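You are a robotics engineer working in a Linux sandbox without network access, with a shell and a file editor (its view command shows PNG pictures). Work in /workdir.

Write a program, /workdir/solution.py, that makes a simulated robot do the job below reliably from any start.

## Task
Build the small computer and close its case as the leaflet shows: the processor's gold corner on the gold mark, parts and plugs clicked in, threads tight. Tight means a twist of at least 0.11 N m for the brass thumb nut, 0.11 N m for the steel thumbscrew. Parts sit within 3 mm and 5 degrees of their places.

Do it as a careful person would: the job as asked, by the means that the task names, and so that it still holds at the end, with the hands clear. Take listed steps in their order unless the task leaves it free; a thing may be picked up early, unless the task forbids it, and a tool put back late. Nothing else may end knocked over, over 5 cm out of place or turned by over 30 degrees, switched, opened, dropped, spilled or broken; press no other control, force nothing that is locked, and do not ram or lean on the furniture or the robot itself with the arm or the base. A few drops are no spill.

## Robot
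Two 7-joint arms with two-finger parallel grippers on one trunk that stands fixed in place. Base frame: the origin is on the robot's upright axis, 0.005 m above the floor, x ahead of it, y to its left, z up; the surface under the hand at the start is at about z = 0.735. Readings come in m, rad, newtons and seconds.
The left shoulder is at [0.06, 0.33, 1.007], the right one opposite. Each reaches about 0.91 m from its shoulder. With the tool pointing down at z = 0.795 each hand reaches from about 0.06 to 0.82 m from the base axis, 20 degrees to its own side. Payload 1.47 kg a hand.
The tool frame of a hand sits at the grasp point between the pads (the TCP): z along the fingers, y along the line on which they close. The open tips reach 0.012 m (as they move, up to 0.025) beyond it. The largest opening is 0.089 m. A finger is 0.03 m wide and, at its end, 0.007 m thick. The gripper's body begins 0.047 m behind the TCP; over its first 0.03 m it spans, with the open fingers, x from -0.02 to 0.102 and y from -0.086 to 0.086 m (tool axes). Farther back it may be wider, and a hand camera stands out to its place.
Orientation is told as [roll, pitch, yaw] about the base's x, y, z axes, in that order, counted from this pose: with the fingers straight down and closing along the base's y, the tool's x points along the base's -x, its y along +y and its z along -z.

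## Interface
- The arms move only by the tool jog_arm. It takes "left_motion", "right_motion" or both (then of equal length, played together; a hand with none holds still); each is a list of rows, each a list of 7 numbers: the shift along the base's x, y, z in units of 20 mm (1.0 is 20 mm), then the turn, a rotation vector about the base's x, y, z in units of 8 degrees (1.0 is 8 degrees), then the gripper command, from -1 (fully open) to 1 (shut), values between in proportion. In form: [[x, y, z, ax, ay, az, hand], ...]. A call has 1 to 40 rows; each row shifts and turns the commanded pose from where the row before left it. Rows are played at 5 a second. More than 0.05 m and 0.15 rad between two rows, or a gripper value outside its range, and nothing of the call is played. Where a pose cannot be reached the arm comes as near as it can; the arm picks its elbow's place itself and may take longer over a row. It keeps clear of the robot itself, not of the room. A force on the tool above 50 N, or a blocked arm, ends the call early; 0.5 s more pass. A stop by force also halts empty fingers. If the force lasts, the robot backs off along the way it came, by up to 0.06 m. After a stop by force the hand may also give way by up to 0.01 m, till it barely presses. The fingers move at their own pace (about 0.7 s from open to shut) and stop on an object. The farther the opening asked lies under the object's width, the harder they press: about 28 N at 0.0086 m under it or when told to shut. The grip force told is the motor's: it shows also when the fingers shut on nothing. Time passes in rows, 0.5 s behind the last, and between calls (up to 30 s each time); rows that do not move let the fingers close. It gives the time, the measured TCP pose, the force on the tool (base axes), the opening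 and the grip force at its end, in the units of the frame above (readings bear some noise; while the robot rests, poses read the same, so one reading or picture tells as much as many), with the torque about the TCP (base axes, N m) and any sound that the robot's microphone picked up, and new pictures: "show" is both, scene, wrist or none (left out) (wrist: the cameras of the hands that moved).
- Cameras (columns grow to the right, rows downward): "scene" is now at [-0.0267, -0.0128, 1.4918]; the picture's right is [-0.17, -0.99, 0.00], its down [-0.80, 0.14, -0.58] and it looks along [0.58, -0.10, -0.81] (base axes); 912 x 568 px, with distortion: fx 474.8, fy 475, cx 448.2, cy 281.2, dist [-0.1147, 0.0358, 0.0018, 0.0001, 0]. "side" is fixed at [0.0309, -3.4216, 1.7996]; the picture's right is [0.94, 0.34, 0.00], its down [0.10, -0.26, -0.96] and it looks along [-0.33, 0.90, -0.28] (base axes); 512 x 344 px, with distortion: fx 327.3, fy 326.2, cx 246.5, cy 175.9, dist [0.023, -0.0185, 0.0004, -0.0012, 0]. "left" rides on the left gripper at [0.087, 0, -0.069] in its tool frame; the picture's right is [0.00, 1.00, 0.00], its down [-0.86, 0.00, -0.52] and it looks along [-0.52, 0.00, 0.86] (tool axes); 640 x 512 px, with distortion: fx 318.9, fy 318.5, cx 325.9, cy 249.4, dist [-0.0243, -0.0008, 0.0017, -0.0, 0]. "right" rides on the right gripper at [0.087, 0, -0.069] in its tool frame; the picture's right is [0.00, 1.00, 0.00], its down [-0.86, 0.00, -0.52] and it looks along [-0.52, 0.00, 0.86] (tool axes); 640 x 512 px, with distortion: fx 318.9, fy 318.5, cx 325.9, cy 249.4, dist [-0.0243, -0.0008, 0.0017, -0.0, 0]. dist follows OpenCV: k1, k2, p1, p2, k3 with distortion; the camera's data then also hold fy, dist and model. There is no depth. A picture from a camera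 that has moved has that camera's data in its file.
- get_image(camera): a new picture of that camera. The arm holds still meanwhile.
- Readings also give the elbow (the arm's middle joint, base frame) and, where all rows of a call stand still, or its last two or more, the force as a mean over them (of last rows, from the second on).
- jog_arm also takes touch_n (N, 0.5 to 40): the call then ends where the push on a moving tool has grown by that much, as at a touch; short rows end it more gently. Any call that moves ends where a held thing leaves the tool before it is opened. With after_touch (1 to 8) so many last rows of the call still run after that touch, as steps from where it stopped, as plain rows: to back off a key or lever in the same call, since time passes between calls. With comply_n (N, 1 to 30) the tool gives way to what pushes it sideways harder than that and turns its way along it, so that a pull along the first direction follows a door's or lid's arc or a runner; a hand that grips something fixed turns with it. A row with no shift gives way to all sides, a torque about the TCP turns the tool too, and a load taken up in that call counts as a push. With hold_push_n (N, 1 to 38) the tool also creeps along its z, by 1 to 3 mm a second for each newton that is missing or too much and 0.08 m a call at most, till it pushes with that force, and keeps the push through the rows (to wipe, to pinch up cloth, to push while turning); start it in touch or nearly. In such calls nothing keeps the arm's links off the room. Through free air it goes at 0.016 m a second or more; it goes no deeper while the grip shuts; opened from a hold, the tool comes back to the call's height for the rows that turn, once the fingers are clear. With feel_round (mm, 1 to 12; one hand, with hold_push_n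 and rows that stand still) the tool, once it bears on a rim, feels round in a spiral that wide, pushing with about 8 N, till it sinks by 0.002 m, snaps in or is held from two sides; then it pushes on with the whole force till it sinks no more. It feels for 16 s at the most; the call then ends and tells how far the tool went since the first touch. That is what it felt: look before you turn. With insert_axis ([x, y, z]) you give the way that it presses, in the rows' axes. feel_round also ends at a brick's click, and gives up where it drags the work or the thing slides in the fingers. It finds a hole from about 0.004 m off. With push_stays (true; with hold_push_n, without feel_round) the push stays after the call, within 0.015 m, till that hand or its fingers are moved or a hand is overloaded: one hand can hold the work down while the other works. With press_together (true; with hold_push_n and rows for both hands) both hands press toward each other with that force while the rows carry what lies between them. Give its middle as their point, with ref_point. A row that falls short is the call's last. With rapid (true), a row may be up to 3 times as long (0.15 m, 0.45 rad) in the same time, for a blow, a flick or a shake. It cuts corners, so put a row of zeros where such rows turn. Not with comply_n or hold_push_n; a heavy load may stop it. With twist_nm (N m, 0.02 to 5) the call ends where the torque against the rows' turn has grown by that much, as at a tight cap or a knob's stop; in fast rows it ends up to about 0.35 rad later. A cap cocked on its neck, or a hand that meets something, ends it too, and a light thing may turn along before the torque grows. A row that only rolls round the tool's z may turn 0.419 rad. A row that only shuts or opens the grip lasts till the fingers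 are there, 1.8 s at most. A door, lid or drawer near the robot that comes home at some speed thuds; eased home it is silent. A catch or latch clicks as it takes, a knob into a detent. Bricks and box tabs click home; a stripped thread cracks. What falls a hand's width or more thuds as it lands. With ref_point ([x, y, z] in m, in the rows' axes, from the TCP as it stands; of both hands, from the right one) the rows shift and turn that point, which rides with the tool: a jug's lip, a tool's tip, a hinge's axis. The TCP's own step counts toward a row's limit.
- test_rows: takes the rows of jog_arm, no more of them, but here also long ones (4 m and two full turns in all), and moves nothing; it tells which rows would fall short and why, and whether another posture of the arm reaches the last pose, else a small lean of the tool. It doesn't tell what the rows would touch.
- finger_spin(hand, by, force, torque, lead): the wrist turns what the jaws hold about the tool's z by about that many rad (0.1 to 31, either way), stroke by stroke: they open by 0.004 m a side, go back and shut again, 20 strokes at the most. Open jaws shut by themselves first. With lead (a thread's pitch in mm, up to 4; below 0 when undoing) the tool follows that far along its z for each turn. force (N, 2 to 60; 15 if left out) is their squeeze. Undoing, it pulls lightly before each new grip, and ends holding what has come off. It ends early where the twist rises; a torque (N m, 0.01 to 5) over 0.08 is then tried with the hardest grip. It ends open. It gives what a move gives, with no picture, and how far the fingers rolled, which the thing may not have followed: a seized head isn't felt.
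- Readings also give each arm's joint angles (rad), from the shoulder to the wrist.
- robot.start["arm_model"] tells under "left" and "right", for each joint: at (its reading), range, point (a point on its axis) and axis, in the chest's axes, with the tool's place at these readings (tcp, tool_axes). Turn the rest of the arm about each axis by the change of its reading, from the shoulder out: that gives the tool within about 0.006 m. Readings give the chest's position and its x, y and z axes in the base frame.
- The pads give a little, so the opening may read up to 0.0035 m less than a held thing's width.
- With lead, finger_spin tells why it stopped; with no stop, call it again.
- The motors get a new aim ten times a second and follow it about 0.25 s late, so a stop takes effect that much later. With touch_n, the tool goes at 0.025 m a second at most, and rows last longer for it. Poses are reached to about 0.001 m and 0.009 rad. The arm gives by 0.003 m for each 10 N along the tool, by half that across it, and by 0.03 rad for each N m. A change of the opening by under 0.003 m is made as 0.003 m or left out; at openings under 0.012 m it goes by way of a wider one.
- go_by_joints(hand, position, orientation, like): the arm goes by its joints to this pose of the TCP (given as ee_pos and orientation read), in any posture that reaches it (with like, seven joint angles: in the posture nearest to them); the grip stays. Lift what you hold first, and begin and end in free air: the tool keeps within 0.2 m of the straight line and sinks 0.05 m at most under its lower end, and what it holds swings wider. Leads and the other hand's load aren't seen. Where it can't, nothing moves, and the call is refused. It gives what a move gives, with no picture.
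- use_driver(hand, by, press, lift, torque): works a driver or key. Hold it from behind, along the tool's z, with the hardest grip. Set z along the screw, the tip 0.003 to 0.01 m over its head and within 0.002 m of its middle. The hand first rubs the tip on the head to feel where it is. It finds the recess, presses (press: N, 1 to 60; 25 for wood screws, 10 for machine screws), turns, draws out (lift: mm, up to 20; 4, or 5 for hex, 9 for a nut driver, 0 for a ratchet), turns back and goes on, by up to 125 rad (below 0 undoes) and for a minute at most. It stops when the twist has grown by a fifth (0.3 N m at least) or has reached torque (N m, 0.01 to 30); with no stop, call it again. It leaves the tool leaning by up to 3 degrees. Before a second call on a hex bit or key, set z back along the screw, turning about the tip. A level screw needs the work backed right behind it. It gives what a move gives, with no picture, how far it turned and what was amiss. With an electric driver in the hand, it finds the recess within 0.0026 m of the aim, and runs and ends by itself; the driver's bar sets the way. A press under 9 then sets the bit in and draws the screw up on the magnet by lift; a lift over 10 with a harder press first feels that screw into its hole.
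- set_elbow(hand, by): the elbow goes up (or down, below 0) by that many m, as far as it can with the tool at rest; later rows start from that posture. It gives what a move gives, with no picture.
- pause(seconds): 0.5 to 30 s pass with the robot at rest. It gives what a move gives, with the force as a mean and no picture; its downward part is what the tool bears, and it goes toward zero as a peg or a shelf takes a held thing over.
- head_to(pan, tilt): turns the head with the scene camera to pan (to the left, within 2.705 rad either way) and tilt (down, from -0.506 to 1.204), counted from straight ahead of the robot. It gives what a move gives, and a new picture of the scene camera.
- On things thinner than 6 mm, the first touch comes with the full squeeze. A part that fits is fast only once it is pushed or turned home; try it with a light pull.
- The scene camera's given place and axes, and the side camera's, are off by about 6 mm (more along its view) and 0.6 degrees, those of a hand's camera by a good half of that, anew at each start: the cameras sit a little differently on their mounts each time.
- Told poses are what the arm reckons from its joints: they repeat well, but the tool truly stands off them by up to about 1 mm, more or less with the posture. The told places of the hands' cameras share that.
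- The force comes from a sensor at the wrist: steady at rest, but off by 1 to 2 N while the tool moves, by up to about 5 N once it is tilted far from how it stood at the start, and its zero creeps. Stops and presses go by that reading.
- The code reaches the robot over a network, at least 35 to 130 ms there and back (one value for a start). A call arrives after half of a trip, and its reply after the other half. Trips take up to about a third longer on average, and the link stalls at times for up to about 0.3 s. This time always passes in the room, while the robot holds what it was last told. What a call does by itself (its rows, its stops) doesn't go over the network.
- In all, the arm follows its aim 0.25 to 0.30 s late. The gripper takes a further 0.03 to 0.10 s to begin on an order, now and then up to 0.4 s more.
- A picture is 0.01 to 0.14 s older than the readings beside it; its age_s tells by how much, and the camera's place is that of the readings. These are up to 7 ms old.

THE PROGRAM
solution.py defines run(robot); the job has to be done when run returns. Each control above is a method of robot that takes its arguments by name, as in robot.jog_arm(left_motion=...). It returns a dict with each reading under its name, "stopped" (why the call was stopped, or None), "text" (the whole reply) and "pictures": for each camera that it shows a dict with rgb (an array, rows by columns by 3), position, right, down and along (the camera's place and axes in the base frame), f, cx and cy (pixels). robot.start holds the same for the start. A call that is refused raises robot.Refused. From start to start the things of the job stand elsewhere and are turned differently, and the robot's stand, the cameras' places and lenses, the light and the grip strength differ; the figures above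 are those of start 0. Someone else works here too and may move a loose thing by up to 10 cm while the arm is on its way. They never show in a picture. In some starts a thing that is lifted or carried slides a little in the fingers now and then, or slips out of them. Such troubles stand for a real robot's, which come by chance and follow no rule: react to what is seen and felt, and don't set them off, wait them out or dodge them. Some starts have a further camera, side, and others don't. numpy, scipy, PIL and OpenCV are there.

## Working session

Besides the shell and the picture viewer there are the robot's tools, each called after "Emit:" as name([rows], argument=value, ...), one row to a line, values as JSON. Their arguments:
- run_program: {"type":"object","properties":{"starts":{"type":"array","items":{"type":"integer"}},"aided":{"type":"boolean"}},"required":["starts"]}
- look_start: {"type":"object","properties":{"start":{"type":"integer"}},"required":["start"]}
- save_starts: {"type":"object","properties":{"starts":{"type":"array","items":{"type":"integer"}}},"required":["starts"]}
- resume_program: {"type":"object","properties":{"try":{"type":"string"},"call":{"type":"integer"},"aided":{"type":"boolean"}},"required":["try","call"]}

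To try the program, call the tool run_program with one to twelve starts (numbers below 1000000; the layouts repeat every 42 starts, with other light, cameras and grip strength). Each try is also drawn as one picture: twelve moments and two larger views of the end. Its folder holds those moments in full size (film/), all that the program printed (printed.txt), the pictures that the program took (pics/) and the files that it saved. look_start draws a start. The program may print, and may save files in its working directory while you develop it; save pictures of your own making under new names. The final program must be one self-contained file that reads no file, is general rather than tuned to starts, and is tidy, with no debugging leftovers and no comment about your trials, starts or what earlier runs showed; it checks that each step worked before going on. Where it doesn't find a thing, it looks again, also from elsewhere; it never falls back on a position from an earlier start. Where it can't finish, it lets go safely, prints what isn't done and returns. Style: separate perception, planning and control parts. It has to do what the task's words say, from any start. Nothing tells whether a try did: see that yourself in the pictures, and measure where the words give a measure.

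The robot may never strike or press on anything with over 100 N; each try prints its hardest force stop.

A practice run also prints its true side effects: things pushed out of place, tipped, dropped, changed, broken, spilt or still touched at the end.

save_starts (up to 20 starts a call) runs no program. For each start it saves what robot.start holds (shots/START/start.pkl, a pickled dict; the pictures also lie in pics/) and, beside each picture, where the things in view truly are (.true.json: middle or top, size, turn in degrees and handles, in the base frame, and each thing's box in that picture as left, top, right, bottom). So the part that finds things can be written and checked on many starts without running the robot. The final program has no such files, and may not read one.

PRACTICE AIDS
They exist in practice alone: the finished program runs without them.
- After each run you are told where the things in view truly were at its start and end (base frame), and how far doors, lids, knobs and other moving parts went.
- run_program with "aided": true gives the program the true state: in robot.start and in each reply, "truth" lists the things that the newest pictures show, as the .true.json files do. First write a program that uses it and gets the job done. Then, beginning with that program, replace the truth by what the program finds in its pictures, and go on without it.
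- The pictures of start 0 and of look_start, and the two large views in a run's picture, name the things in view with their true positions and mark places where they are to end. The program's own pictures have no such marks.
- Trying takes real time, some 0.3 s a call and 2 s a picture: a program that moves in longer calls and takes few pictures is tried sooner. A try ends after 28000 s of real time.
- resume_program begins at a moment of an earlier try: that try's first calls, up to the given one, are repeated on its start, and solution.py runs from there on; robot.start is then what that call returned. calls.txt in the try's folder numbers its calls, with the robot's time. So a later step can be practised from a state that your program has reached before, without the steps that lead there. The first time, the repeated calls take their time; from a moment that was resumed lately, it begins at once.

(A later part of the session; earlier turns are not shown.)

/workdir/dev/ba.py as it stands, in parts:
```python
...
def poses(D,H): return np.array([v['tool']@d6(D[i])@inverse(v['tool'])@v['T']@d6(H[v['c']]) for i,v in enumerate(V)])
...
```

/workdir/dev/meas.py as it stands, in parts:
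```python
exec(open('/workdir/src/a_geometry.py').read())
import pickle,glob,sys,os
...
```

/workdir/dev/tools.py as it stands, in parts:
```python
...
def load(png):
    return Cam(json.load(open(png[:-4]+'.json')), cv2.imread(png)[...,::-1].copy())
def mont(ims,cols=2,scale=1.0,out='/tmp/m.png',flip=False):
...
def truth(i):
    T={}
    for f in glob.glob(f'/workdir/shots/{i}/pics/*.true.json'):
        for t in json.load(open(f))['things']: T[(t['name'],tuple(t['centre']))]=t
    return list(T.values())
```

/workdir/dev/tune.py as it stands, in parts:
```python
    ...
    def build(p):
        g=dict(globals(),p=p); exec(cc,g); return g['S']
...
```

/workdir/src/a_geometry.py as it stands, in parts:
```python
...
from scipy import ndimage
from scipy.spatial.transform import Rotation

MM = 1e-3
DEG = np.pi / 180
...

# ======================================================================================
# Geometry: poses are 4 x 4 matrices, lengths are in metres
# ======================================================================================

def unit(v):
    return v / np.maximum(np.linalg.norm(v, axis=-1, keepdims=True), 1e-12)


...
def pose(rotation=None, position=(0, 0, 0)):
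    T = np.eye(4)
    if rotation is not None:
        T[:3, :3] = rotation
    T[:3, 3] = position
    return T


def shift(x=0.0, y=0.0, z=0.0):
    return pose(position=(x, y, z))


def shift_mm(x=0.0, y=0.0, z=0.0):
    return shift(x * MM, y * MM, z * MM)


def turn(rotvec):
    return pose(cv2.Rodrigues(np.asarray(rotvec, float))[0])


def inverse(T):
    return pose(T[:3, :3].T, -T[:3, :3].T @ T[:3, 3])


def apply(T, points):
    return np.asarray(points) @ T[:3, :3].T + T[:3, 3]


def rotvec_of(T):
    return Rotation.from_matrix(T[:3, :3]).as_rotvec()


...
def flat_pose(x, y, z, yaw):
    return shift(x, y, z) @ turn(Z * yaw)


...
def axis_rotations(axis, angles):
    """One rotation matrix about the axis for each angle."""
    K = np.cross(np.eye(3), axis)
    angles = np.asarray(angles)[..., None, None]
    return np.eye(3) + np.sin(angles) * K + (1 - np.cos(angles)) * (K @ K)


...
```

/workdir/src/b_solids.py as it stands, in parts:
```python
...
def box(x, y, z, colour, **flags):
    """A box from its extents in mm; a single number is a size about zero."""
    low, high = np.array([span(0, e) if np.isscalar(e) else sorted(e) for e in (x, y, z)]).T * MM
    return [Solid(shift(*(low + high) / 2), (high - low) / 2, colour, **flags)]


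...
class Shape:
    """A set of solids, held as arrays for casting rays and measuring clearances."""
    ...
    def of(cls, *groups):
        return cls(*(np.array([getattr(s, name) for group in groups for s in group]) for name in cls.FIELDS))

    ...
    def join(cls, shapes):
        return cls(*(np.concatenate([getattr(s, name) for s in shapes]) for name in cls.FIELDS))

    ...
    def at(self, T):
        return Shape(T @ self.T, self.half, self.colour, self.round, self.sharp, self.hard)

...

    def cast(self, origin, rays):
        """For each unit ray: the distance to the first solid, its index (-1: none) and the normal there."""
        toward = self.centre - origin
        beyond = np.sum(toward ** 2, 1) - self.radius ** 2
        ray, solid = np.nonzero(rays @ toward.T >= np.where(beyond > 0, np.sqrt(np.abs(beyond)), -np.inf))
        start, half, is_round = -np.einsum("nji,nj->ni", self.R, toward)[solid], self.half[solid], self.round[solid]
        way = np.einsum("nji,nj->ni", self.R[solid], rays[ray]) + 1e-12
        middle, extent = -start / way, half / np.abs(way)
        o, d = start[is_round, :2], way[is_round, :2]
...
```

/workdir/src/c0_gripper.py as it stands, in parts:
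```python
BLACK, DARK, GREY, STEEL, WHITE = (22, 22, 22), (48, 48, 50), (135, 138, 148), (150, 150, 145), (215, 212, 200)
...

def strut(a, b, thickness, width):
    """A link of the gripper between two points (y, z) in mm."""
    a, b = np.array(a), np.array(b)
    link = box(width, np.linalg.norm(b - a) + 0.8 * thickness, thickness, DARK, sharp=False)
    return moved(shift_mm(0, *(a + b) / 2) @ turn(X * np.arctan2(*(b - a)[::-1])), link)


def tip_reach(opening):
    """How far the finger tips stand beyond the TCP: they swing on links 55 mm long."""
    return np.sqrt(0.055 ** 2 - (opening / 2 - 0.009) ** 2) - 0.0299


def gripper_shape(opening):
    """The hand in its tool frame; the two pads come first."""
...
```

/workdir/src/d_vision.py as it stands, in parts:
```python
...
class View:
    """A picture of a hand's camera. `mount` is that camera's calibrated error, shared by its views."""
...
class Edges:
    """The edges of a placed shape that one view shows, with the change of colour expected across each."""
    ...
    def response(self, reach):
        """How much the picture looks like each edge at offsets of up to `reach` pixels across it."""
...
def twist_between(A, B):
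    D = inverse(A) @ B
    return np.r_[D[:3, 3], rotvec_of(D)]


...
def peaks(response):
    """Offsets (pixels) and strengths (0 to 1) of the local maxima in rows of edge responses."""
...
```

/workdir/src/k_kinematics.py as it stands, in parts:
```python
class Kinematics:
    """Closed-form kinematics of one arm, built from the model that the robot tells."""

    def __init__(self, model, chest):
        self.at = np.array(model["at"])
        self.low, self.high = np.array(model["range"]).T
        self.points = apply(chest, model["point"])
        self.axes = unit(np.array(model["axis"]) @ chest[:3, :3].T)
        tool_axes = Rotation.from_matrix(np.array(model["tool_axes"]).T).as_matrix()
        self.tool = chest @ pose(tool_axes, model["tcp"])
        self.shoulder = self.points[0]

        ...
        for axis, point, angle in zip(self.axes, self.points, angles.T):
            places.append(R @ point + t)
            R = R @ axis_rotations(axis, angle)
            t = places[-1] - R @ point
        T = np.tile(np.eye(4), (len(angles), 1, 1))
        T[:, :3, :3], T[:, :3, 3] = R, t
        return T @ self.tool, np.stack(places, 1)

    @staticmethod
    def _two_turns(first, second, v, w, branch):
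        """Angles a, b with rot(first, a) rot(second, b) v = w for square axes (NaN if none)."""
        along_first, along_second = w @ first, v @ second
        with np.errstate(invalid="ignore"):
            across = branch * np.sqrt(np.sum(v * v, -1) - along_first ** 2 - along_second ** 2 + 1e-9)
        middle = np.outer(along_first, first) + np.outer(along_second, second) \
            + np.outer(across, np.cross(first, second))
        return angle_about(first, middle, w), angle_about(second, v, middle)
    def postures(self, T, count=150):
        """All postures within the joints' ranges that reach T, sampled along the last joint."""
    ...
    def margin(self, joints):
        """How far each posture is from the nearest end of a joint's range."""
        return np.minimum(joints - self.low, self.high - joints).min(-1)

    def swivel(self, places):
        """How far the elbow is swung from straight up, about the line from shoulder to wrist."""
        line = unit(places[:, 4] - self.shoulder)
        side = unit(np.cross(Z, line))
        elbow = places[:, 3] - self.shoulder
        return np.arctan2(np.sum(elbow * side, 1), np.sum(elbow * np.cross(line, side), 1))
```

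```bash
cd /workdir && python3 - <<'E'
s=open('src/k_kinematics.py').read()
s=s.replace('''class Kinematics:''','''# ======================================================================================
# Planning: postures, paths, grasps and viewpoints
# ======================================================================================

class Kinematics:''')
a=s.index('        self.shoulder = self.points[0]'); b=s.index('    @staticmethod')
s=s[:a]+'''        shoulder, upper, elbow, wrist, flange = self.points[[0, 2, 3, 4, 6]]
        forearm = wrist - self.axes[4] * ((wrist - elbow) @ self.axes[4])
        balls = [(2, elbow + side * self.axes[3], 0.06) for side in (-0.04, 0.04)]
        balls += [(4, wrist + side * self.axes[5], 0.055) for side in (-0.04, 0.04)]
        balls += [(2, upper, 0.06), (2, (shoulder + upper) / 2, 0.07), (5, flange, 0.05)]
        balls += [(5, flange - self.axes[6] * ((flange - wrist) @ self.axes[6]), 0.055)]
        balls += [(3, place, 0.055) for place in np.linspace(forearm, wrist, 5, endpoint=False)]
        self.ball_links, self.ball_places, self.ball_radii = (np.array(column) for column in zip(*balls))
        self.shoulder = shoulder

    def forward(self, joints):
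        """Tool poses and the places of the balls that stand for the arm, for an array of postures."""
        angles = np.atleast_2d(joints) - self.at
        T, places = np.eye(4), np.zeros((len(angles), len(self.ball_links), 3))
        for link, (axis, point, angle) in enumerate(zip(self.axes, self.points, angles.T)):
            step = np.tile(np.eye(4), (len(angles), 1, 1))
            step[:, :3, :3] = axis_rotations(axis, angle)
            step[:, :3, 3] = point - step[:, :3, :3] @ point
            T = T @ step
            places[:, self.ball_links == link] = apply(T, self.ball_places[self.ball_links == link])
        return T @ self.tool, places

'''+s[b:]
a=s.index('        line = unit(places[:, 4]')
s=s[:a]+'''        elbow, line = places[:, :2].mean(1) - self.shoulder, unit(places[:, 2:4].mean(1) - self.shoulder)
        side = unit(np.cross(Z, line))
        return np.arctan2(np.sum(elbow * side, 1), np.sum(elbow * np.cross(line, side), 1))
'''
open('src/k_kinematics.py','w').write(s)
s=open('src/a_geometry.py').read()
s=s.replace('''    return np.asarray(points) @ T[:3, :3].T + T[:3, 3]
''','''    """Points moved by a pose, or by each of an array of poses."""
    return np.asarray(points) @ np.swapaxes(T[..., :3, :3], -1, -2) + (T[:3, 3] if T.ndim == 2 else T[:, None, :3, 3])
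''')
s+='''

def facing(along, toward, position=(0, 0, 0)):
    """The pose whose z is `along` and whose x leans to `toward`."""
    z = unit(np.asarray(along, float))
    y = unit(np.cross(z, toward))
    return pose(np.array([np.cross(y, z), y, z]).T, position)


def bearing(azimuth, tilt=90):
    """The direction that leans from straight up toward an azimuth, both in degrees."""
    return (turn(Z * azimuth * DEG) @ turn(Y * tilt * DEG))[:3, 2]
'''
open('src/a_geometry.py','w').write(s)
s=open('src/b_solids.py').read()
s=s.replace('''    def cast(self''','''    def bounds(self):
        """The one box, along the frame's axes, that holds all the solids."""
        corners = self.corners() / MM
        return Shape.of(box(*zip(corners.min(0), corners.max(0)), self.colour[0], sharp=False))

    def distance(self, points):
        """How far each point is from the nearest solid, taken as a box."""
        local = np.einsum("sji,...sj->...si", self.R, np.asarray(points)[..., None, :] - self.centre)
        beyond = np.abs(local) - self.half
        return (np.linalg.norm(np.maximum(beyond, 0), axis=-1) + np.minimum(beyond.max(-1), 0)).min(-1)

    def cast(self''')
open('src/b_solids.py','w').write(s)
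s=open('src/c0_gripper.py').read()
s=s.replace('''

def strut(''','''
WIDEST = 0.0888
CAMERA_ON_TOOL = facing((-0.517, 0, 0.856), Y, (0.087, 0, -0.069))


def strut(''',1)
open('src/c0_gripper.py','w').write(s)
E
cat > src/m_paths.py <<'E'
HAND_BALLS = np.array([(0, side * y, z, r) for side in (-1, 1)
                       for y, z, r in ((0.015, 0.005, 0.025), (0.04, -0.005, 0.025), (0.06, -0.055, 0.03))]
                      + [(0, 0, -0.09, 0.055), (0.094, 0, -0.082, 0.025)])
FOLLOW_LIMIT = 1.0


class Reach:
    """Postures and joint paths of one arm that keep off the obstacles and off the other arm's balls."""

    def __init__(self, kinematics, obstacles, other_balls=None, load=None):
        self.kinematics, self.obstacles, self.other_balls = kinematics, obstacles, other_balls
        self.hand_balls = HAND_BALLS if load is None else np.vstack([HAND_BALLS, np.c_[load.corners(), np.full(8, 0.005)]])

    def balls(self, joints):
        """Places (postures by balls) and radii of the balls of the arm, then of the hand and its load."""
        tools, places = self.kinematics.forward(joints)
        return (np.concatenate([places, apply(tools, self.hand_balls[:, :3])], 1),
                np.r_[self.kinematics.ball_radii, self.hand_balls[:, 3]])

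    def room(self, joints, with_hand=True):
        """The least clearance in each posture; without the hand, that counts against the other arm only."""
        places, radii = self.balls(joints)
        count = len(radii) if with_hand else len(self.kinematics.ball_radii)
        room = (self.obstacles.distance(places[:, :count]) - radii[:count]).min(1)
        if self.other_balls is not None:
            others, other_radii = self.other_balls
            apart = np.linalg.norm(places[:, :, None] - others.reshape(-1, 3), axis=3) - np.tile(other_radii, len(others))
            room = np.minimum(room, (apart.min(2) - radii).min(1))
        return room

    def strain(self, joints):
        """How awkward each posture is."""
        swivel = self.kinematics.swivel(self.kinematics.forward(joints)[1])
        return (0.5 * swivel ** 2 + 0.06 * joints[:, 2] ** 2 + 0.04 * joints[:, 4] ** 2
                + 8 * np.maximum(0, 0.25 - self.kinematics.margin(joints))
                + 3 * np.maximum(0, 0.8 - joints[:, 3]) + 2 * np.maximum(0, 0.35 - np.abs(joints[:, 5])))

    def posture(self, poses, near=None):
        """The best posture at the first pose from which the tool can go straight through the others, and its cost."""
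        costs, later = 0, None
        for T in reversed(poses):
            joints = self.kinematics.postures(T)
            if not len(joints):
                return None, np.inf
            own = self.strain(joints)
            keep = np.argsort(own)[:70]
            joints, room = joints[keep], self.room(joints[keep], with_hand=False)
            own = np.where(room > 0.005, own[keep] + 20 * np.maximum(0, 0.04 - room), np.inf) / len(poses)
            if later is not None:
                change = np.abs(joints[:, None] - later).max(2)
                own += (costs + np.where(change < FOLLOW_LIMIT, change ** 2, np.inf)).min(1)
            costs, later = own, joints
        if near is not None:
            costs = costs + 0.05 * np.abs(later - near).max(1)
        return later[costs.argmin()], costs.min()

    def passable(self, start, end):
        """Whether the straight way between two postures is free, and as direct as the robot demands."""
        joints = np.linspace(start, end, 4 + int(np.abs(end - start).max() / 0.08))
        room, tips = self.room(joints), self.kinematics.forward(joints)[0][:, :3, 3]
        return (room.min() > min(0.025, room[0] - 0.002, room[-1] - 0.002)
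                and tips[:, 2].min() > min(tips[0, 2], tips[-1, 2]) - 0.045
                and np.linalg.norm(tips - np.linspace(tips[0], tips[-1], len(tips)), axis=1).max() < 0.18)

    def route(self, start, end):
        """Postures to pass through on the way from one to another, or None."""
        if self.passable(start, end):
            return [end]
        nodes = [start, end]
        for joints in np.linspace(start, end, 5):
            T = self.kinematics.forward(joints)[0][0]
            inward = unit((0.4, self.kinematics.shoulder[1] * 0.7, T[2, 3]) - T[:3, 3])
            for offset in (0 * Z, 0.07 * Z, 0.16 * Z, 0.07 * Z + 0.12 * inward, 0.22 * Z + 0.12 * inward):
                options = self.kinematics.postures(shift(*offset) @ T)
                if len(options):
                    nodes.append(options[np.sum((options - joints) ** 2, 1).argmin()])
        nodes = np.array(nodes)
        nodes = nodes[(self.room(nodes) > 0.015) | (np.arange(len(nodes)) < 2)]
        times = 0.9 + np.linalg.norm(nodes[:, None] - nodes, axis=2)
        while True:
            length, before = dijkstra(times, indices=0, return_predecessors=True)
            if not np.isfinite(length[1]):
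                return None
            path = [1]
            while path[0]:
                path.insert(0, before[path[0]])
            blocked = next((leg for leg in zip(path, path[1:]) if not self.passable(*nodes[list(leg)])), None)
            if blocked is None:
                return list(nodes[path[1:]])
            times[blocked] = np.inf


def tool_to_see(target, direction, distance, toward):
    """The tool pose that puts the camera at a distance from the target, on the `toward` side of the fingers."""
    sight = facing(-direction, toward, target + direction * distance)
    return sight @ turn(Z * np.pi / 2) @ turn(X * -8 * DEG) @ inverse(CAMERA_ON_TOOL)
E
sed -i 's/^from scipy.spatial.transform import Rotation/from scipy.sparse.csgraph import dijkstra\nfrom scipy.spatial.transform import Rotation/' src/a_geometry.py
cat > src/r_hand.py <<'E'
# ======================================================================================
# Control: the hands, and the skills built from their moves
# ======================================================================================

TOOL_DOWN = pose(np.diag([-1.0, 1.0, -1.0]))


class Failed(Exception):
    """A step did not work out."""


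class Hand:
    """One arm with its gripper and camera. Both hands share the robot's latest readings."""

    def __init__(self, robot, side, readings):
        self.robot, self.side, self.readings = robot, side, readings
        chest = pose(Rotation.from_matrix(np.array(readings["chest axes"]).T).as_matrix(), readings["chest position"])
        self.kinematics = Kinematics(robot.start["arm_model"][side], chest)
        self.aim, self.opening, self.mount = self.T, self.width, np.eye(4)

    def _reading(self, name):
        return np.array(self.readings[f"{self.side}_{name}"], float)

    @property
    def T(self):
        return pose(Rotation.from_euler("xyz", self._reading("orientation")).as_matrix(), self._reading("ee_pos")) @ TOOL_DOWN

    @property
    def joints(self):
        return self._reading("joint angles")

    @property
    def force(self):
        return self._reading("force")

    @property
    def width(self):
        return float(np.clip(self._reading("width"), 0, WIDEST))

    def _call(self, control, aim=None, **arguments):
        """Runs a control. The robot goes on from `aim`, or from where the tool is if the call ended early."""
        try:
            reply = getattr(self.robot, control)(**arguments)
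        except self.robot.Refused as refusal:
            raise Failed(f"the robot refused a move: {refusal}") from refusal
        self.readings.update(reply)
        reply["short"] = bool(reply["stopped"]) or any("out of reach" in name for name in reply)
        self.aim = self.T if aim is None or reply["short"] else aim
        log_call(self, control, aim, arguments, reply)  #DEV
        return reply

    def jog(self, targets, pace=0.2, rest=1, **options):
        """Moves straight through the poses at a pace in m/s, then rests for some rows."""
        grip, rows, before = float(np.clip(1 - self.opening / (WIDEST / 2), -1, 1)), [], self.aim
        for T in targets:
            step = np.r_[T[:3, 3] - before[:3, 3], rotvec_of(T @ inverse(before))]
            count = int(np.ceil(max(np.linalg.norm(step[:3]) / (0.2 * pace), np.linalg.norm(step[3:]) / 0.12, 1e-6)))
            rows += [[*(step / count / np.repeat((0.02, 8 * DEG), 3)).tolist(), grip]] * count
            before = T
        rows += [[0.0] * 6 + [grip]] * rest
        for first in range(0, len(rows), 40):
            reply = self._call("jog_arm", before, **{f"{self.side}_motion": rows[first:first + 40]}, **options)
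            if reply["short"]:
                break
        return reply

    def glide(self, *targets, **options):
        """Moves straight through free air."""
        if self.jog(targets, **options)["short"]:
            raise Failed(f"the {self.side} hand was stopped on its way")

    def swing(self, joints):
        T = self.kinematics.forward(joints)[0][0]
        orientation = Rotation.from_matrix((T @ TOOL_DOWN)[:3, :3]).as_euler("xyz")
        if self._call("go_by_joints", T, hand=self.side, position=T[:3, 3].tolist(), orientation=orientation.tolist(),
                      like=joints.tolist())["short"]:
            raise Failed(f"the {self.side} arm was stopped on its way")

    def set_opening(self, opening):
        self.opening = opening
        return self.jog([])

    def look(self):
        picture = self.robot.get_image(camera=self.side)["pictures"][self.side]
        return View(picture, self.mount, self.T, gripper_shape(self.width).at(self.T))
E
cat > dev/devlog.py <<'E'
import pickle, time, traceback
LOG=open('log.txt','w')
np.set_printoptions(precision=2,suppress=True,linewidth=200,legacy='1.25')
def log(*a): print(*a,file=LOG,flush=True)
NCALL=[0]
PLAIN=('time','stopped','text','pictures','short','truth','chest position','chest axes','head pan, tilt')
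def pp(T): return np.r_[T[:3,3]*1e3,Rotation.from_matrix(T[:3,:3]).as_euler('xyz',degrees=True)].round(2)
def tw(A,B): return (twist_between(A,B)*np.repeat((1e3,1/DEG),3)).round(2)
def log_call(hand,control,aim,arguments,reply):
    NCALL[0]+=1
    extra={k:v for k,v in reply.items() if k not in PLAIN and not k.startswith(('left_','right_')) and 'joints allow' not in k}
    opts={k:v for k,v in arguments.items() if k not in('hand','position','orientation','like') and 'motion' not in k}
    log('   #%d t=%.1f'%(NCALL[0],reply['time']),hand.side[0].upper(),control[:4],opts or '','p',(hand.T[:3,3]*1e3).round(1),'err',None if aim is None else ((hand.T-aim)[:3,3]*1e3).round(1),'F',hand.force.round(1),'w %.1f'%(hand.width*1e3),reply['stopped'] or '',extra or '')
def save_view(v,hand,tag):
    pickle.dump(dict(rgb=v.rgb,told=v.told,K=v.K,dist=v.dist,tool=v.tool,width=hand.width,side=hand.side,q=hand.joints,tag=tag,blinds=[getattr(v.blinds,n) for n in Shape.FIELDS]),open('v_%03d_%s_%s.pkl'%(NCALL[0],hand.side,tag),'wb'))
E
cat > dev/collect2.py <<'E'
SURVEY={'left':[(0.45,0.1),(0.42,0.32),(0.66,0.28)],'right':[(0.42,-0.15),(0.42,-0.45),(0.66,-0.3)]}
def run(robot):
    rd=dict(robot.start); H={s:Hand(robot,s,rd) for s in('left','right')}; L,R=H['left'],H['right']
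    tr={}
    def note(d):
        for t in d.get('truth',[]): tr.setdefault(t['name'],{})[tuple(t['centre'])]=t
    note(robot.start)
    bench=Shape.of(box((150,2000),3000,(0,750),GREY)); tall=Shape.of(box((150,2000),3000,(0,900),GREY),box((780,2000),3000,(0,1010),GREY))
    pl,ra=Reach(L.kinematics,bench).balls(L.joints); wy=max(0.53,(pl[0,:,1]+ra).max()+0.01)
    wall=Shape.of(box(4000,(wy*1e3,2000),(0,3000),GREY)); OB=[Shape.join([tall,wall])]
    def reach(h):
        o=R if h is L else L
        return Reach(h.kinematics,OB[0],Reach(o.kinematics,OB[0]).balls(o.joints))
    def go(h,T):
        r=reach(h); t=time.process_time(); q,c=r.posture([T],h.joints)
        path=r.route(h.joints,q) if np.isfinite(c) else None
        log('go',h.side,pp(T),c,q,path and len(path),'cpu %.2f'%(time.process_time()-t))
        if path is None: return False
        try:
            for q in path: h.swing(q)
        except Failed as e: log('FAILED',e); print(e); return False
        return True
    def pic(h,tag):
        d=robot.get_image(camera=h.side); NCALL[0]+=1; note(d)
        save_view(View(d['pictures'][h.side],h.mount,h.T,gripper_shape(h.width).at(h.T)),h,tag)
    def park(h): go(h,facing(-Z,X,(0.28,0.33 if h is L else -0.4,1.1)))
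    for h in (R,L):
        if h is R and L.T[1,3]<0.25: park(L)
        h.set_opening(0.0)
        for x,y in SURVEY[h.side]:
            if go(h,tool_to_see(np.array([x,y,0.74]),Z,0.45,X)): pic(h,'survey')
        park(h)
    first=lambda n:list(tr[n].values())[0]
    z0=first('black case hood')['foot_top_z'][0]; yaw=first('square processor')['yaw']; yaw=(yaw+45)%90-45
    C=flat_pose(*first('black power plug')['centre'][:2],z0,yaw*DEG)@shift(-0.0574,0.1444)
    for h in (L,R):
        s=1 if h is L else -1
        for az,tilt,tw_ in [(180,35,90*s),(90*s,30,0),(0,15,0),(-90*s,15,-90*s),(180-30*s,30,-135*s)]:
            for dist in (0.26,0.29,0.32,0.36):
                T=tool_to_see(apply(C,[0,0.02,0.02]),bearing(az+yaw,tilt),dist,bearing(tw_+yaw))
                if (apply(T,HAND_BALLS[:,:3])[:,2]-HAND_BALLS[:,3]).min()>z0+0.165: break
            if go(h,T): pic(h,'cal')
        park(h)
    pickle.dump(dict(truth={k:list(v.values()) for k,v in tr.items()},C=C),open('truth.pkl','wb'))
    if abs(robot.start['left_ee_pos'][0]-0.3548)<1e-3:
        P=np.array([0.45,0,1.02]); a=unit(np.array([0,-1.,-1])); b=unit(np.array([0,1.,-1]))
        L.set_opening(0.018); R.set_opening(0.03)
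        go(L,facing(a,b,P-a*0.018))
        for toward in (a,X):
            T=facing(b,toward,P-b*(0.0155+tip_reach(0.03)))
            r=Reach(R.kinematics,OB[0]); q,c=r.posture([T@shift(z=-0.08),T],R.joints); R.swing(q)
            for g in (30,15,8,4,2.5):
                d=R.jog([T@shift_mm(z=-g)],touch_n=4); log('gap',g,d['text'][:0])
            pic(R,'meet'); pic(L,'meet'); R.jog([T@shift(z=-0.15)])
E
cat > build.sh <<'E'
#!/bin/bash
# usage: build.sh [dev-main.py] ; FINAL=1 strips #DEV lines
cd /workdir
python3 - "$@" <<'P'
import sys,glob,os
parts=[open(f).read().rstrip('\n') for f in sorted(glob.glob('src/*.py'))]
if os.environ.get('FINAL'):
    text='\n'.join(l for l in '\n\n\n'.join(parts).split('\n') if not l.endswith('#DEV'))+'\n'
else:
    text='\n\n\n'.join(parts+[open(f).read() for f in ['dev/devlog.py']+sys.argv[1:]])
open('solution.py','w').write(text); compile(text,'solution.py','exec')
P
E
chmod +x build.sh; ./build.sh dev/collect2.py; mkdir -p /tmp/t && cd /tmp/t && python3 - <<'E'
exec(open('/workdir/solution.py').read())
class Fake:
    class Refused(Exception): pass
    def __init__(s,i):
        s.start=pickle.load(open(f'/workdir/shots/{i}/start.pkl','rb')); s.d=dict(s.start,stopped=None); s.d.pop('arm_model')
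        import sys; sys.path.insert(0,'/workdir/dev'); import tools; s.start['truth']=tools.truth(i)
    def go_by_joints(s,hand,position,orientation,like): s.d.update({hand+'_ee_pos':position,hand+'_orientation':orientation,hand+'_joint angles':like}); return dict(s.d)
    def jog_arm(s,**k): return dict(s.d)
    def get_image(s,camera): return s.d
run(Fake(0))
E
grep ^go log.txt | cut -c1-190; env | grep -i thread
```

```text
go left [ 280.  330. 1100.  180.    0.    0.] 0.11914012483685568 [-0.033  -0.8667  0.0177  2.3405  0.0135  1.6677 -0.0205] 2 cpu 0.05
go right [ 367.1  -150.   1092.37  180.    -23.13    0.  ] 0.16743300398153915 [ 0.6043 -0.6899  0.0516  2.3955 -0.2306  1.1194  0.7175] 1 cpu 0.01
go right [ 367.1  -450.   1092.37  180.    -23.13    0.  ] 0.06399050554052138 [-0.4386 -0.817  -0.0354  2.4741  0.1686  1.1262 -0.5125] 1 cpu 0.01
go right [ 607.1  -300.   1092.37  180.    -23.13    0.  ] 0.03993089514221711 [-0.1589 -0.0775  0.2139  1.9075 -0.008   0.9069  0.0615] 1 cpu 0.01
go right [ 280. -400. 1100.  180.    0.    0.] 0.03763535664508283 [-0.3075 -0.8303 -0.0003  2.3246 -0.0002  1.6473 -0.3075] 1 cpu 0.01
go left [ 397.1   100.   1092.37  180.    -23.13    0.  ] 0.04512850578092474 [ 0.6447 -0.4907  0.0687  2.2586 -0.2584  1.0749  0.7995] 1 cpu 0.01
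go left [ 367.1   320.   1092.37  180.    -23.13    0.  ] 0.037165157633053926 [ 0.0625 -0.9336 -0.0113  2.5373 -0.0334  1.1349  0.0615] 1 cpu 0.01
go left [ 607.1   280.   1092.37  180.    -23.13    0.  ] 0.0463374992838422 [ 0.3285 -0.0706 -0.2156  1.8993 -0.0738  0.9109  0.1435] 1 cpu 0.01
go left [ 280.  330. 1100.  180.    0.    0.] 0.040419704521068446 [-0.033  -0.8667  0.0177  2.3405  0.0135  1.6677 -0.0205] 1 cpu 0.01
go left [397.26 -55.52 969.92 142.71 -18.77  89.77] 0.3180607175638913 [ 2.334   0.3452 -1.3258  2.0623 -0.4712  0.9406  2.7673] 2 cpu 0.06
go left [531.65  80.08 947.58 147.88 -19.89  -1.94] 0.30242393809399654 [ 0.4737  0.3717 -0.3588  1.7861 -2.1957 -0.8266  2.5624] 1 cpu 0.01
go left [554.81 -40.28 954.51 180.    -8.13 -14.  ] 0.10607579695769505 [ 0.5924  0.414   0.0842  1.5665 -0.1069  1.0352  0.4715] 2 cpu 0.04
go left [ 556.39  -39.33  954.51 -180.     -8.13 -104.  ] 0.08780272309144742 [ 0.5292  0.4826  0.0843  1.4458  0.1021  1.1666 -1.2504] 1 cpu 0.01
go left [ 519.34   66.51  953.56 -149.92  -13.67 -156.79] 0.09607425151280158 [ 0.3146  0.0901  0.0294  2.0816  0.7101  0.8841 -2.7673] 1 cpu 0.01
go left [ 280.  330. 1100.  180.    0.    0.] 0.13795742349457382 [-0.033  -0.8667  0.0177  2.3405  0.0135  1.6677 -0.0205] 1 cpu 0.01
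go right [ 422.86   47.14  969.92 -142.71  -18.77 -117.77] 0.9101575100714943 [ 2.0006  0.7036 -1.2099  1.6954 -0.0591  1.289   2.8083] 2 cpu 0.05
go right [ 477.85 -135.68  947.58 -147.88  -19.89  -26.06] 0.294005083418466 [-0.3524 -0.3982  0.8289  2.589   1.1777  0.3692 -0.1435] 2 cpu 0.06
go right [554.81 -40.28 954.51 180.    -8.13 -14.  ] 0.06473477738324736 [ 0.678   0.2835 -0.1268  1.7477 -0.0783  1.0151  0.8405] 1 cpu 0.01
go right [555.76 -41.87 954.51 180.    -8.13  76.  ] 0.08696303818604365 [ 0.4313  0.2844  0.066   1.7437  0.1013  1.0207 -0.8815] 1 cpu 0.01
go right [ 473.36 -117.92  953.56  149.92  -13.67  128.79] 0.09185393176643897 [ 0.5636 -0.2397 -0.1716  2.496   0.6584  0.5137 -2.3164] 1 cpu 0.01
go right [ 280. -400. 1100.  180.    0.    0.] 0.10044460688561824 [-0.3075 -0.8303 -0.0003  2.3246 -0.0002  1.6473 -0.3075] 1 cpu 0.01
go left [ 450.     12.73 1032.73  180.     45.     90.  ] 0.109753881977493 [ 0.5603 -0.1503 -0.1149  2.2112  0.9071  0.9176  1.4964] 1 cpu 0.01
```

Emit:
run_program(starts=[0,2,5,9], aided=true)

```text
start 0: the program ran to its end; ended at 101 s after 65 calls; force stops 0; side effects: none; picture: runs/006_start0/film.png
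truly, at the start (base frame, m): black case hood middle [0.526, -0.434, 0.811], turned 178.0 degrees; square processor middle [0.415, 0.077, 0.753], turned -104.0 degrees; low fan cooler middle [0.462, 0.261, 0.755], turned -102.0 degrees; blue memory module middle [0.751, 0.386, 0.757], turned -113.0 degrees; blue memory module middle [0.737, 0.351, 0.757], turned -113.0 degrees; green network card middle [0.719, 0.306, 0.778], turned -113.0 degrees; red sound card middle [0.702, 0.263, 0.778], turned -113.0 degrees; solid-state disk middle [0.552, 0.373, 0.79], turned -108.0 degrees; solid-state disk middle [0.514, 0.386, 0.79], turned -108.0 degrees; solid-state disk middle [0.476, 0.398, 0.79], turned -108.0 degrees; clock cell middle [0.401, 0.022, 0.749], turned -104.0 degrees; brass thumb nut middle [0.733, 0.145, 0.742], turned -134.0 degrees; brass thumb nut middle [0.366, 0.149, 0.742], turned -28.0 degrees; orange heat sink middle [0.612, 0.466, 0.745], turned -45.0 degrees; white case fan middle [0.555, 0.182, 0.747], turned 76.0 degrees; black power plug middle [0.572, -0.214, 0.786], turned 76.0 degrees
truly, at the end (base frame, m): black case hood middle [0.526, -0.434, 0.811], turned 178.0 degrees; square processor middle [0.415, 0.077, 0.753], turned -104.0 degrees; low fan cooler middle [0.462, 0.261, 0.755], turned -102.0 degrees; blue memory module middle [0.751, 0.386, 0.757], turned -113.0 degrees; blue memory module middle [0.737, 0.351, 0.757], turned -113.0 degrees; green network card middle [0.719, 0.306, 0.778], turned -113.0 degrees; red sound card middle [0.702, 0.263, 0.778], turned -113.0 degrees; solid-state disk middle [0.552, 0.373, 0.79], turned -108.0 degrees; solid-state disk middle [0.514, 0.386, 0.79], turned -108.0 degrees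; solid-state disk middle [0.476, 0.398, 0.79], turned -108.0 degrees; clock cell middle [0.401, 0.022, 0.749], turned -104.0 degrees; brass thumb nut middle [0.733, 0.145, 0.742], turned -134.0 degrees; brass thumb nut middle [0.366, 0.149, 0.742], turned -28.0 degrees; orange heat sink middle [0.612, 0.466, 0.745], turned -45.0 degrees; white case fan middle [0.555, 0.182, 0.747], turned 76.0 degrees; black power plug middle [0.572, -0.214, 0.786], turned 76.0 degrees

start 2: the program ran to its end; ended at 66 s after 38 calls; force stops 0; side effects: none; picture: runs/006_start2/film.png
truly, at the start (base frame, m): black case hood middle [0.713, -0.467, 0.819], turned 101.0 degrees; square processor middle [0.451, -0.046, 0.761], turned -81.0 degrees; low fan cooler middle [0.494, 0.225, 0.763], turned -15.0 degrees; blue memory module middle [0.666, 0.332, 0.765], turned -80.0 degrees; blue memory module middle [0.672, 0.295, 0.765], turned -80.0 degrees; green network card middle [0.681, 0.247, 0.786], turned -81.0 degrees; red sound card middle [0.689, 0.201, 0.786], turned -81.0 degrees; solid-state disk middle [0.537, 0.364, 0.798], turned -97.0 degrees; solid-state disk middle [0.498, 0.369, 0.798], turned -97.0 degrees; solid-state disk middle [0.458, 0.374, 0.798], turned -97.0 degrees; clock cell middle [0.46, -0.103, 0.757], turned -81.0 degrees; brass thumb nut middle [0.409, 0.031, 0.75], turned 18.0 degrees; brass thumb nut middle [0.468, -0.306, 0.754], turned 10.0 degrees; orange heat sink middle [0.465, 0.128, 0.753], turned -86.0 degrees; white case fan middle [0.38, 0.176, 0.755], turned 98.0 degrees; black power plug middle [0.706, -0.223, 0.794], turned 96.0 degrees
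truly, at the end (base frame, m): black case hood middle [0.713, -0.467, 0.819], turned 101.0 degrees; square processor middle [0.451, -0.046, 0.761], turned -81.0 degrees; low fan cooler middle [0.494, 0.225, 0.763], turned -15.0 degrees; blue memory module middle [0.666, 0.332, 0.765], turned -80.0 degrees; green network card middle [0.681, 0.247, 0.786], turned -81.0 degrees; red sound card middle [0.689, 0.201, 0.786], turned -81.0 degrees; solid-state disk middle [0.537, 0.364, 0.798], turned -97.0 degrees; solid-state disk middle [0.498, 0.369, 0.798], turned -97.0 degrees; solid-state disk middle [0.458, 0.374, 0.798], turned -97.0 degrees; clock cell middle [0.46, -0.103, 0.757], turned -81.0 degrees; brass thumb nut middle [0.409, 0.031, 0.75], turned 18.0 degrees; orange heat sink middle [0.465, 0.128, 0.753], turned -86.0 degrees; white case fan middle [0.38, 0.176, 0.755], turned 98.0 degrees; black power plug middle [0.706, -0.223, 0.794], turned 96.0 degrees; red data plug middle [0.655, -0.228, 0.793], turned 150.0 degrees; steel thumbscrew middle [0.482, -0.137, 0.756], turned -171.0 degrees
the left arm was stopped on its way

start 5: the program ran to its end; ended at 66 s after 41 calls; force stops 0; side effects: none; picture: runs/006_start5/film.png
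truly, at the start (base frame, m): black case hood middle [0.728, -0.437, 0.812], turned -164.0 degrees; square processor middle [0.476, 0.129, 0.755], turned -97.0 degrees; low fan cooler middle [0.496, 0.256, 0.756], turned 128.0 degrees; blue memory module middle [0.706, 0.443, 0.758], turned -93.0 degrees; blue memory module middle [0.704, 0.405, 0.758], turned -93.0 degrees; green network card middle [0.702, 0.356, 0.779], turned -93.0 degrees; red sound card middle [0.7, 0.31, 0.779], turned -93.0 degrees; solid-state disk middle [0.558, 0.389, 0.791], turned -101.0 degrees; solid-state disk middle [0.519, 0.396, 0.791], turned -101.0 degrees; solid-state disk middle [0.479, 0.403, 0.791], turned -101.0 degrees; clock cell middle [0.469, 0.073, 0.75], turned -97.0 degrees; brass thumb nut middle [0.397, -0.069, 0.744], turned 3.0 degrees; brass thumb nut middle [0.416, -0.215, 0.744], turned -4.0 degrees; orange heat sink middle [0.691, 0.186, 0.746], turned 109.0 degrees; white case fan middle [0.625, 0.245, 0.766], turned -99.0 degrees; black power plug middle [0.658, -0.191, 0.788], turned 82.0 degrees
truly, at the end (base frame, m): black case hood middle [0.728, -0.437, 0.812], turned -164.0 degrees; square processor middle [0.476, 0.129, 0.755], turned -97.0 degrees; low fan cooler middle [0.496, 0.256, 0.756], turned 128.0 degrees; blue memory module middle [0.706, 0.443, 0.758], turned -93.0 degrees; green network card middle [0.702, 0.356, 0.779], turned -93.0 degrees; red sound card middle [0.7, 0.31, 0.779], turned -93.0 degrees; clock cell middle [0.469, 0.073, 0.75], turned -97.0 degrees; brass thumb nut middle [0.397, -0.069, 0.744], turned 3.0 degrees; brass thumb nut middle [0.416, -0.215, 0.744], turned -4.0 degrees; orange heat sink middle [0.691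, 0.186, 0.746], turned 109.0 degrees; white case fan middle [0.625, 0.245, 0.766], turned -99.0 degrees; black power plug middle [0.658, -0.191, 0.788], turned 82.0 degrees; red data plug middle [0.607, -0.184, 0.787], turned 136.0 degrees; steel thumbscrew middle [0.822, -0.072, 0.745], turned -99.0 degrees; disk holder middle [0.519, 0.396, 0.751], turned -101.0 degrees

start 9: the program ran to its end; ended at 59 s after 37 calls; force stops 0; side effects: none; picture: runs/006_start9/film.png
truly, at the start (base frame, m): black case hood middle [0.65, -0.421, 0.806], turned 40.0 degrees; square processor middle [0.334, 0.025, 0.749], turned -80.0 degrees; low fan cooler middle [0.409, 0.228, 0.75], turned -178.0 degrees; blue memory module middle [0.51, 0.438, 0.752], turned -75.0 degrees; blue memory module middle [0.52, 0.402, 0.752], turned -75.0 degrees; green network card middle [0.534, 0.355, 0.773], turned -75.0 degrees; red sound card middle [0.545, 0.31, 0.773], turned -75.0 degrees; solid-state disk middle [0.342, 0.342, 0.785], turned -94.0 degrees; solid-state disk middle [0.302, 0.345, 0.785], turned -94.0 degrees; clock cell middle [0.344, -0.031, 0.744], turned -80.0 degrees; brass thumb nut middle [0.291, 0.239, 0.737], turned 114.0 degrees; brass thumb nut middle [0.33, -0.162, 0.739], turned -36.0 degrees; orange heat sink middle [0.496, 0.153, 0.74], turned 18.0 degrees; white case fan middle [0.331, 0.154, 0.743], turned -73.0 degrees; black power plug middle [0.612, -0.192, 0.782], turned 100.0 degrees; red data plug middle [0.561, -0.201, 0.781], turned 154.0 degrees
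truly, at the end (base frame, m): black case hood middle [0.65, -0.421, 0.806], turned 40.0 degrees; square processor middle [0.334, 0.025, 0.749], turned -80.0 degrees; low fan cooler middle [0.409, 0.228, 0.75], turned -178.0 degrees; green network card middle [0.534, 0.355, 0.773], turned -75.0 degrees; red sound card middle [0.545, 0.31, 0.773], turned -75.0 degrees; clock cell middle [0.344, -0.031, 0.744], turned -80.0 degrees; brass thumb nut middle [0.33, -0.162, 0.739], turned -36.0 degrees; orange heat sink middle [0.496, 0.153, 0.74], turned 18.0 degrees; white case fan middle [0.331, 0.154, 0.743], turned -73.0 degrees; black power plug middle [0.612, -0.192, 0.782], turned 100.0 degrees; red data plug middle [0.561, -0.201, 0.781], turned 154.0 degrees; steel thumbscrew middle [0.37, -0.274, 0.739], turned 125.0 degrees; steel thumbscrew middle [0.426, -0.248, 0.737], turned -28.0 degrees; disk holder middle [0.302, 0.345, 0.745], turned -94.0 degrees; card holder middle [0.527, 0.373, 0.744], turned -75.0 degrees
the left arm was stopped on its way
the left arm was stopped on its way
```

```bash
cd /workdir && tail -24 runs/006_start0/log.txt | cut -c1-330; for s in 2 9; do grep -B3 FAILED runs/006_start$s/log.txt | cut -c1-330; done
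```

```text
   #48 t=79.7 R go_b  p [ 450.1  -85.1 1105.1] err [ 0.1 -0.1  0. ] F [0.2 1.2 1.1] w 30.0  
   #49 t=82.5 R jog_ {'touch_n': 4} p [ 450.1  -49.8 1069.5] err [ 0.1 -0.1 -0.2] F [0.  1.2 1.2] w 30.0  
gap 30 
   #50 t=84.0 R jog_ {'touch_n': 4} p [ 449.7  -38.9 1059.5] err [-0.3  0.2  0.4] F [0.1 1.4 1.4] w 30.0  
gap 15 
   #51 t=85.1 R jog_ {'touch_n': 4} p [ 449.7  -34.6 1054.3] err [-0.3 -0.5  0.2] F [0.3 1.4 1.4] w 30.0  
gap 8 
   #52 t=86.1 R jog_ {'touch_n': 4} p [ 449.8  -31.3 1051.3] err [-0.2  0.  -0. ] F [0.  1.1 1.3] w 30.0  
gap 4 
   #53 t=87.2 R jog_ {'touch_n': 4} p [ 449.8  -30.3 1050.2] err [-0.2 -0.1 -0. ] F [0.1 0.8 1.3] w 30.0  
gap 2.5 
   #56 t=89.2 R jog_  p [ 449.9 -135.4 1154.6] err [-0.1 -0.9  0.1] F [0.3 1.  1.4] w 30.0  
   #57 t=91.7 R go_b  p [ 449.6  -85.3 1104.5] err [-0.4 -0.3 -0.6] F [0.2 1.1 1.3] w 30.0  
   #58 t=94.6 R jog_ {'touch_n': 4} p [ 450.2  -49.5 1069.5] err [ 0.2  0.2 -0.2] F [0.3 1.  1.4] w 30.0  
gap 30 
   #59 t=96.0 R jog_ {'touch_n': 4} p [ 450.1  -39.3 1058.6] err [ 0.1 -0.2 -0.5] F [0.2 1.2 1.2] w 30.0  
gap 15 
   #60 t=97.2 R jog_ {'touch_n': 4} p [ 449.7  -34.8 1053.9] err [-0.3 -0.7 -0.2] F [0.2 1.  1.1] w 30.0  
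gap 8 
   #61 t=98.2 R jog_ {'touch_n': 4} p [ 450.3  -31.6 1051.1] err [ 0.3 -0.3 -0.2] F [0.1 1.1 1.2] w 30.0  
gap 4 
   #62 t=99.3 R jog_ {'touch_n': 4} p [ 450.4  -30.7 1050.2] err [ 0.4 -0.5 -0. ] F [0.1 1.1 1.1] w 30.0  
gap 2.5 
   #65 t=101.3 R jog_  p [ 449.5 -135.1 1155. ] err [-0.5 -0.6  0.5] F [0.  1.3 0.9] w 30.0  
   #11 t=19.3 L go_b  p [ 397.3   99.3 1092.5] err [ 0.2 -0.7  0.1] F [-0.1  0.2 -1. ] w 0.0  
go left [ 367.1   320.   1092.37  180.    -23.13    0.  ] 0.03676867480564063 [ 0.06 -0.93 -0.01  2.54 -0.03  1.14  0.06] 1 cpu 0.00
   #13 t=21.4 L go_b  p [ 400.9  208.5 1095.7] err [  33.8 -111.5    3.3] F [ 0.1 -0.1 -1.2] w 0.0 stopped (left hand): the arm was blocked (forearm on something outside); the commanded pose is now the measured one {'the left forearm leant on something, up to 61 N': '', 'hardest press of base, trunk or arm so far': '34 N', 'stop
FAILED the left arm was stopped on its way
   #11 t=18.8 L go_b  p [ 397.2   99.9 1092.5] err [ 0.1 -0.1  0.1] F [ 0.1  0.1 -0.3] w 0.0  
go left [ 367.1   320.   1092.37  180.    -23.13    0.  ] 0.03640534212448698 [ 0.06 -0.93 -0.01  2.54 -0.03  1.13  0.06] 1 cpu 0.01
   #13 t=21.1 L go_b  p [ 400.9  211.6 1094.6] err [  33.8 -108.4    2.2] F [ 0.7  0.3 -0.5] w 0.0 stopped (left hand): the arm was blocked (forearm on something outside); the commanded pose is now the measured one {'the left forearm leant on something, up to 73 N': '', 'hardest press of base, trunk or arm so far': '51 N', 'stop
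FAILED the left arm was stopped on its way
--
   #16 t=24.5 L go_b  p [ 279.6  329.9 1100. ] err [-0.4 -0.1  0. ] F [ 0.   0.1 -0.3] w 0.0  {'hardest press of base, trunk or arm so far': '51 N', 'stops so far': 1}
go left [ 387.91 -118.29  964.92  142.71  -18.77  113.77] 0.95783444767392 [ 1.96  0.82 -1.13  1.48  0.01  1.39  2.81] 1 cpu 0.01
   #17 t=26.0 L go_b  p [ 308.2  309.5 1094.6] err [-79.7 427.8 129.7] F [ 0.2 -0.1  0. ] w 0.0 stopped (left hand): the arm was blocked; the commanded pose is now the measured one {'the left forearm leant on something, up to 27 N': '', 'hardest press of base, trunk or arm so far': '51 N', 'stops so far': 2, 'stopped (left hand)
FAILED the left arm was stopped on its way
```

View /workdir/runs/006_start9/film.png

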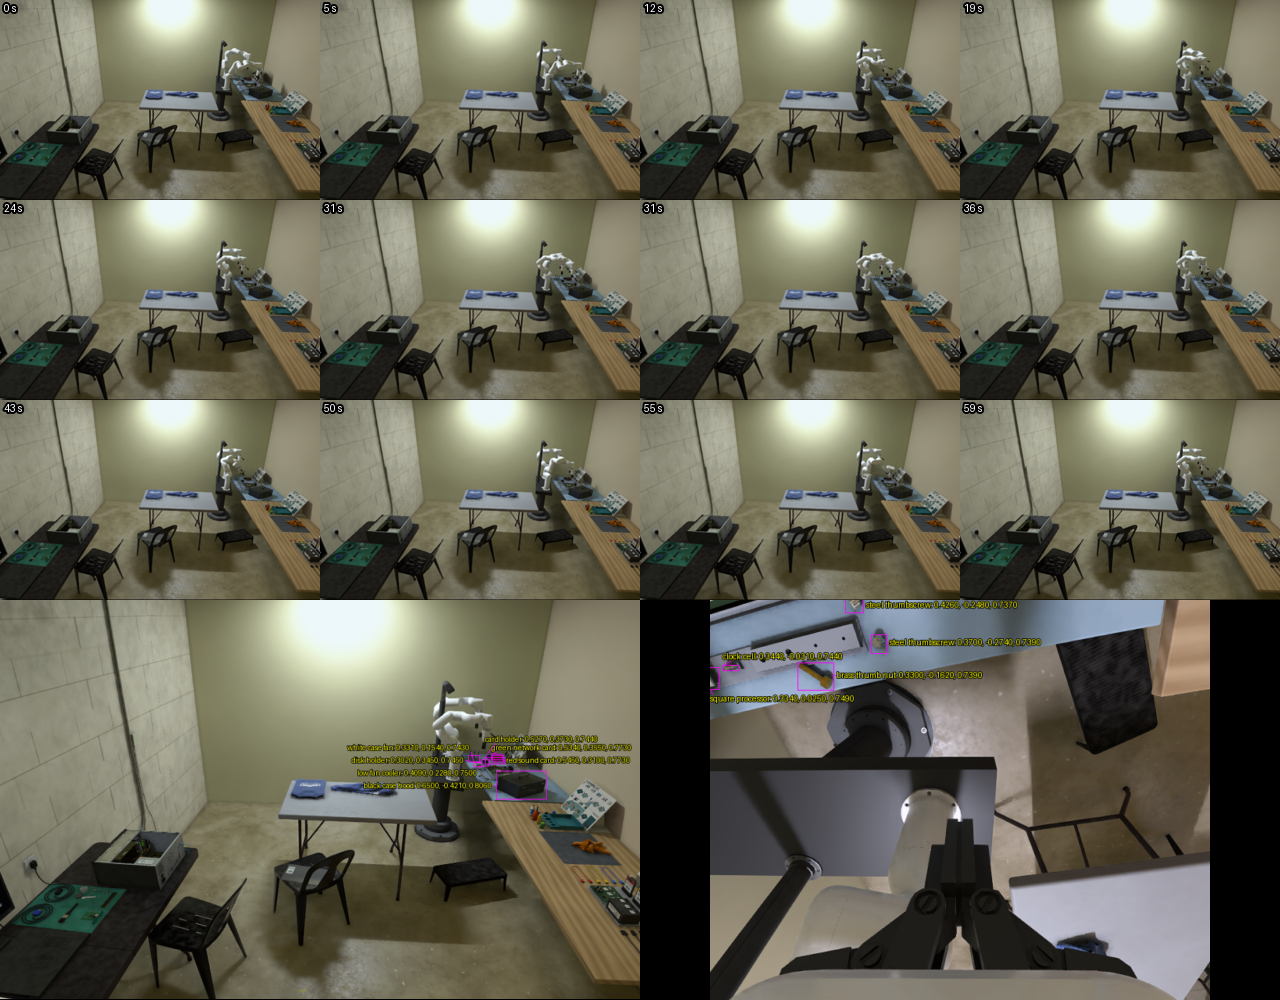

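```bash
cd /workdir && cat > dev/lab.py <<'E'
import glob,os,sys,pickle,time
os.makedirs('/tmp/t',exist_ok=True); os.chdir('/tmp/t')
for _f in sorted(glob.glob('/workdir/src/*.py'))+['/workdir/dev/devlog.py']: exec(compile(open(_f).read(),_f,'exec'))
os.chdir('/workdir'); sys.path.insert(0,'/workdir/dev')
from tools import mont
np.set_printoptions(precision=2,suppress=True,linewidth=200,legacy='1.25')
log=print
def load_view(f,mounts=None):
    d=pickle.load(open(f,'rb')); v=View.__new__(View); v.__dict__.update(d); v.blinds=Shape(*d['blinds']); v.mount=np.eye(4) if mounts is None else mounts[v.side]; v.name=os.path.basename(f)[2:-4]; v.n=int(v.name.split('_')[0]); return v
def load_run(run,mounts=None,pat='*'):
    return sorted((load_view(f,mounts) for f in glob.glob(f'/workdir/runs/{run}/v_{pat}.pkl')),key=lambda v:v.n)
def gam(im,g=0.7): return (255*(im/255.)**g).astype(np.uint8)
def upright(v,im):
    d=v.T[2,:2] if v.T[2,2]>-0.95 else v.T[0,:2]
    if abs(d[1])>abs(d[0]): return np.ascontiguousarray(im if d[1]<0 else im[::-1,::-1])
    return np.ascontiguousarray(np.rot90(im,1 if d[0]>0 else -1))
def onz(v,uv,z):
    n=cv2.undistortPoints(np.array(uv,float).reshape(-1,1,2),v.K,v.dist).reshape(-1,2); r=np.c_[n,np.ones(len(n))]@v.T[:3,:3].T
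    return v.eye+r*((z-v.eye[2])/r[:,2])[:,None]
def overlay(v,S,scenery,scale=3,g=0.7,crop=None,pad=8,size=None,dots=True):
    e=Edges(v,S,scenery,2.5)
    if not len(e.points): crop=crop or (0,0,640,512)
    x0,y0,x1,y1=crop or (*np.maximum(e.pixels.min(0)-pad,0).astype(int),*(e.pixels.max(0)+pad).astype(int))
    if size: scale=size/max(x1-x0,y1-y0)
    im=cv2.resize(gam(v.rgb[y0:y1,x0:x1,::-1],g),None,fx=scale,fy=scale,interpolation=cv2.INTER_CUBIC)
    if len(e.points) and dots:
        pl,st=peaks(e.response(3)); ok=(st*(abs(pl)<0.8)).max(1)>0.4
        for q,o in zip((e.pixels-(x0,y0)+.5)*scale-.5,ok): cv2.circle(im,tuple((q*8).astype(int)),7 if scale>1.5 else 3,(255,255,0) if o else (255,0,255),-1,cv2.LINE_8,3)
    return upright(v,im)
E
python3 - <<'E'
exec(open('dev/lab.py').read())
ims=[]
for r in ('006_start9','006_start5'):
    V=[v for v in load_run(r) if v.tag=='survey']
    ims+=[upright(v,gam(v.rgb[...,::-1],0.8)) for v in (V if r[-1]=='9' else V[3:])]
mont(ims,4,0.7)
E
```

```text
(no output)
```

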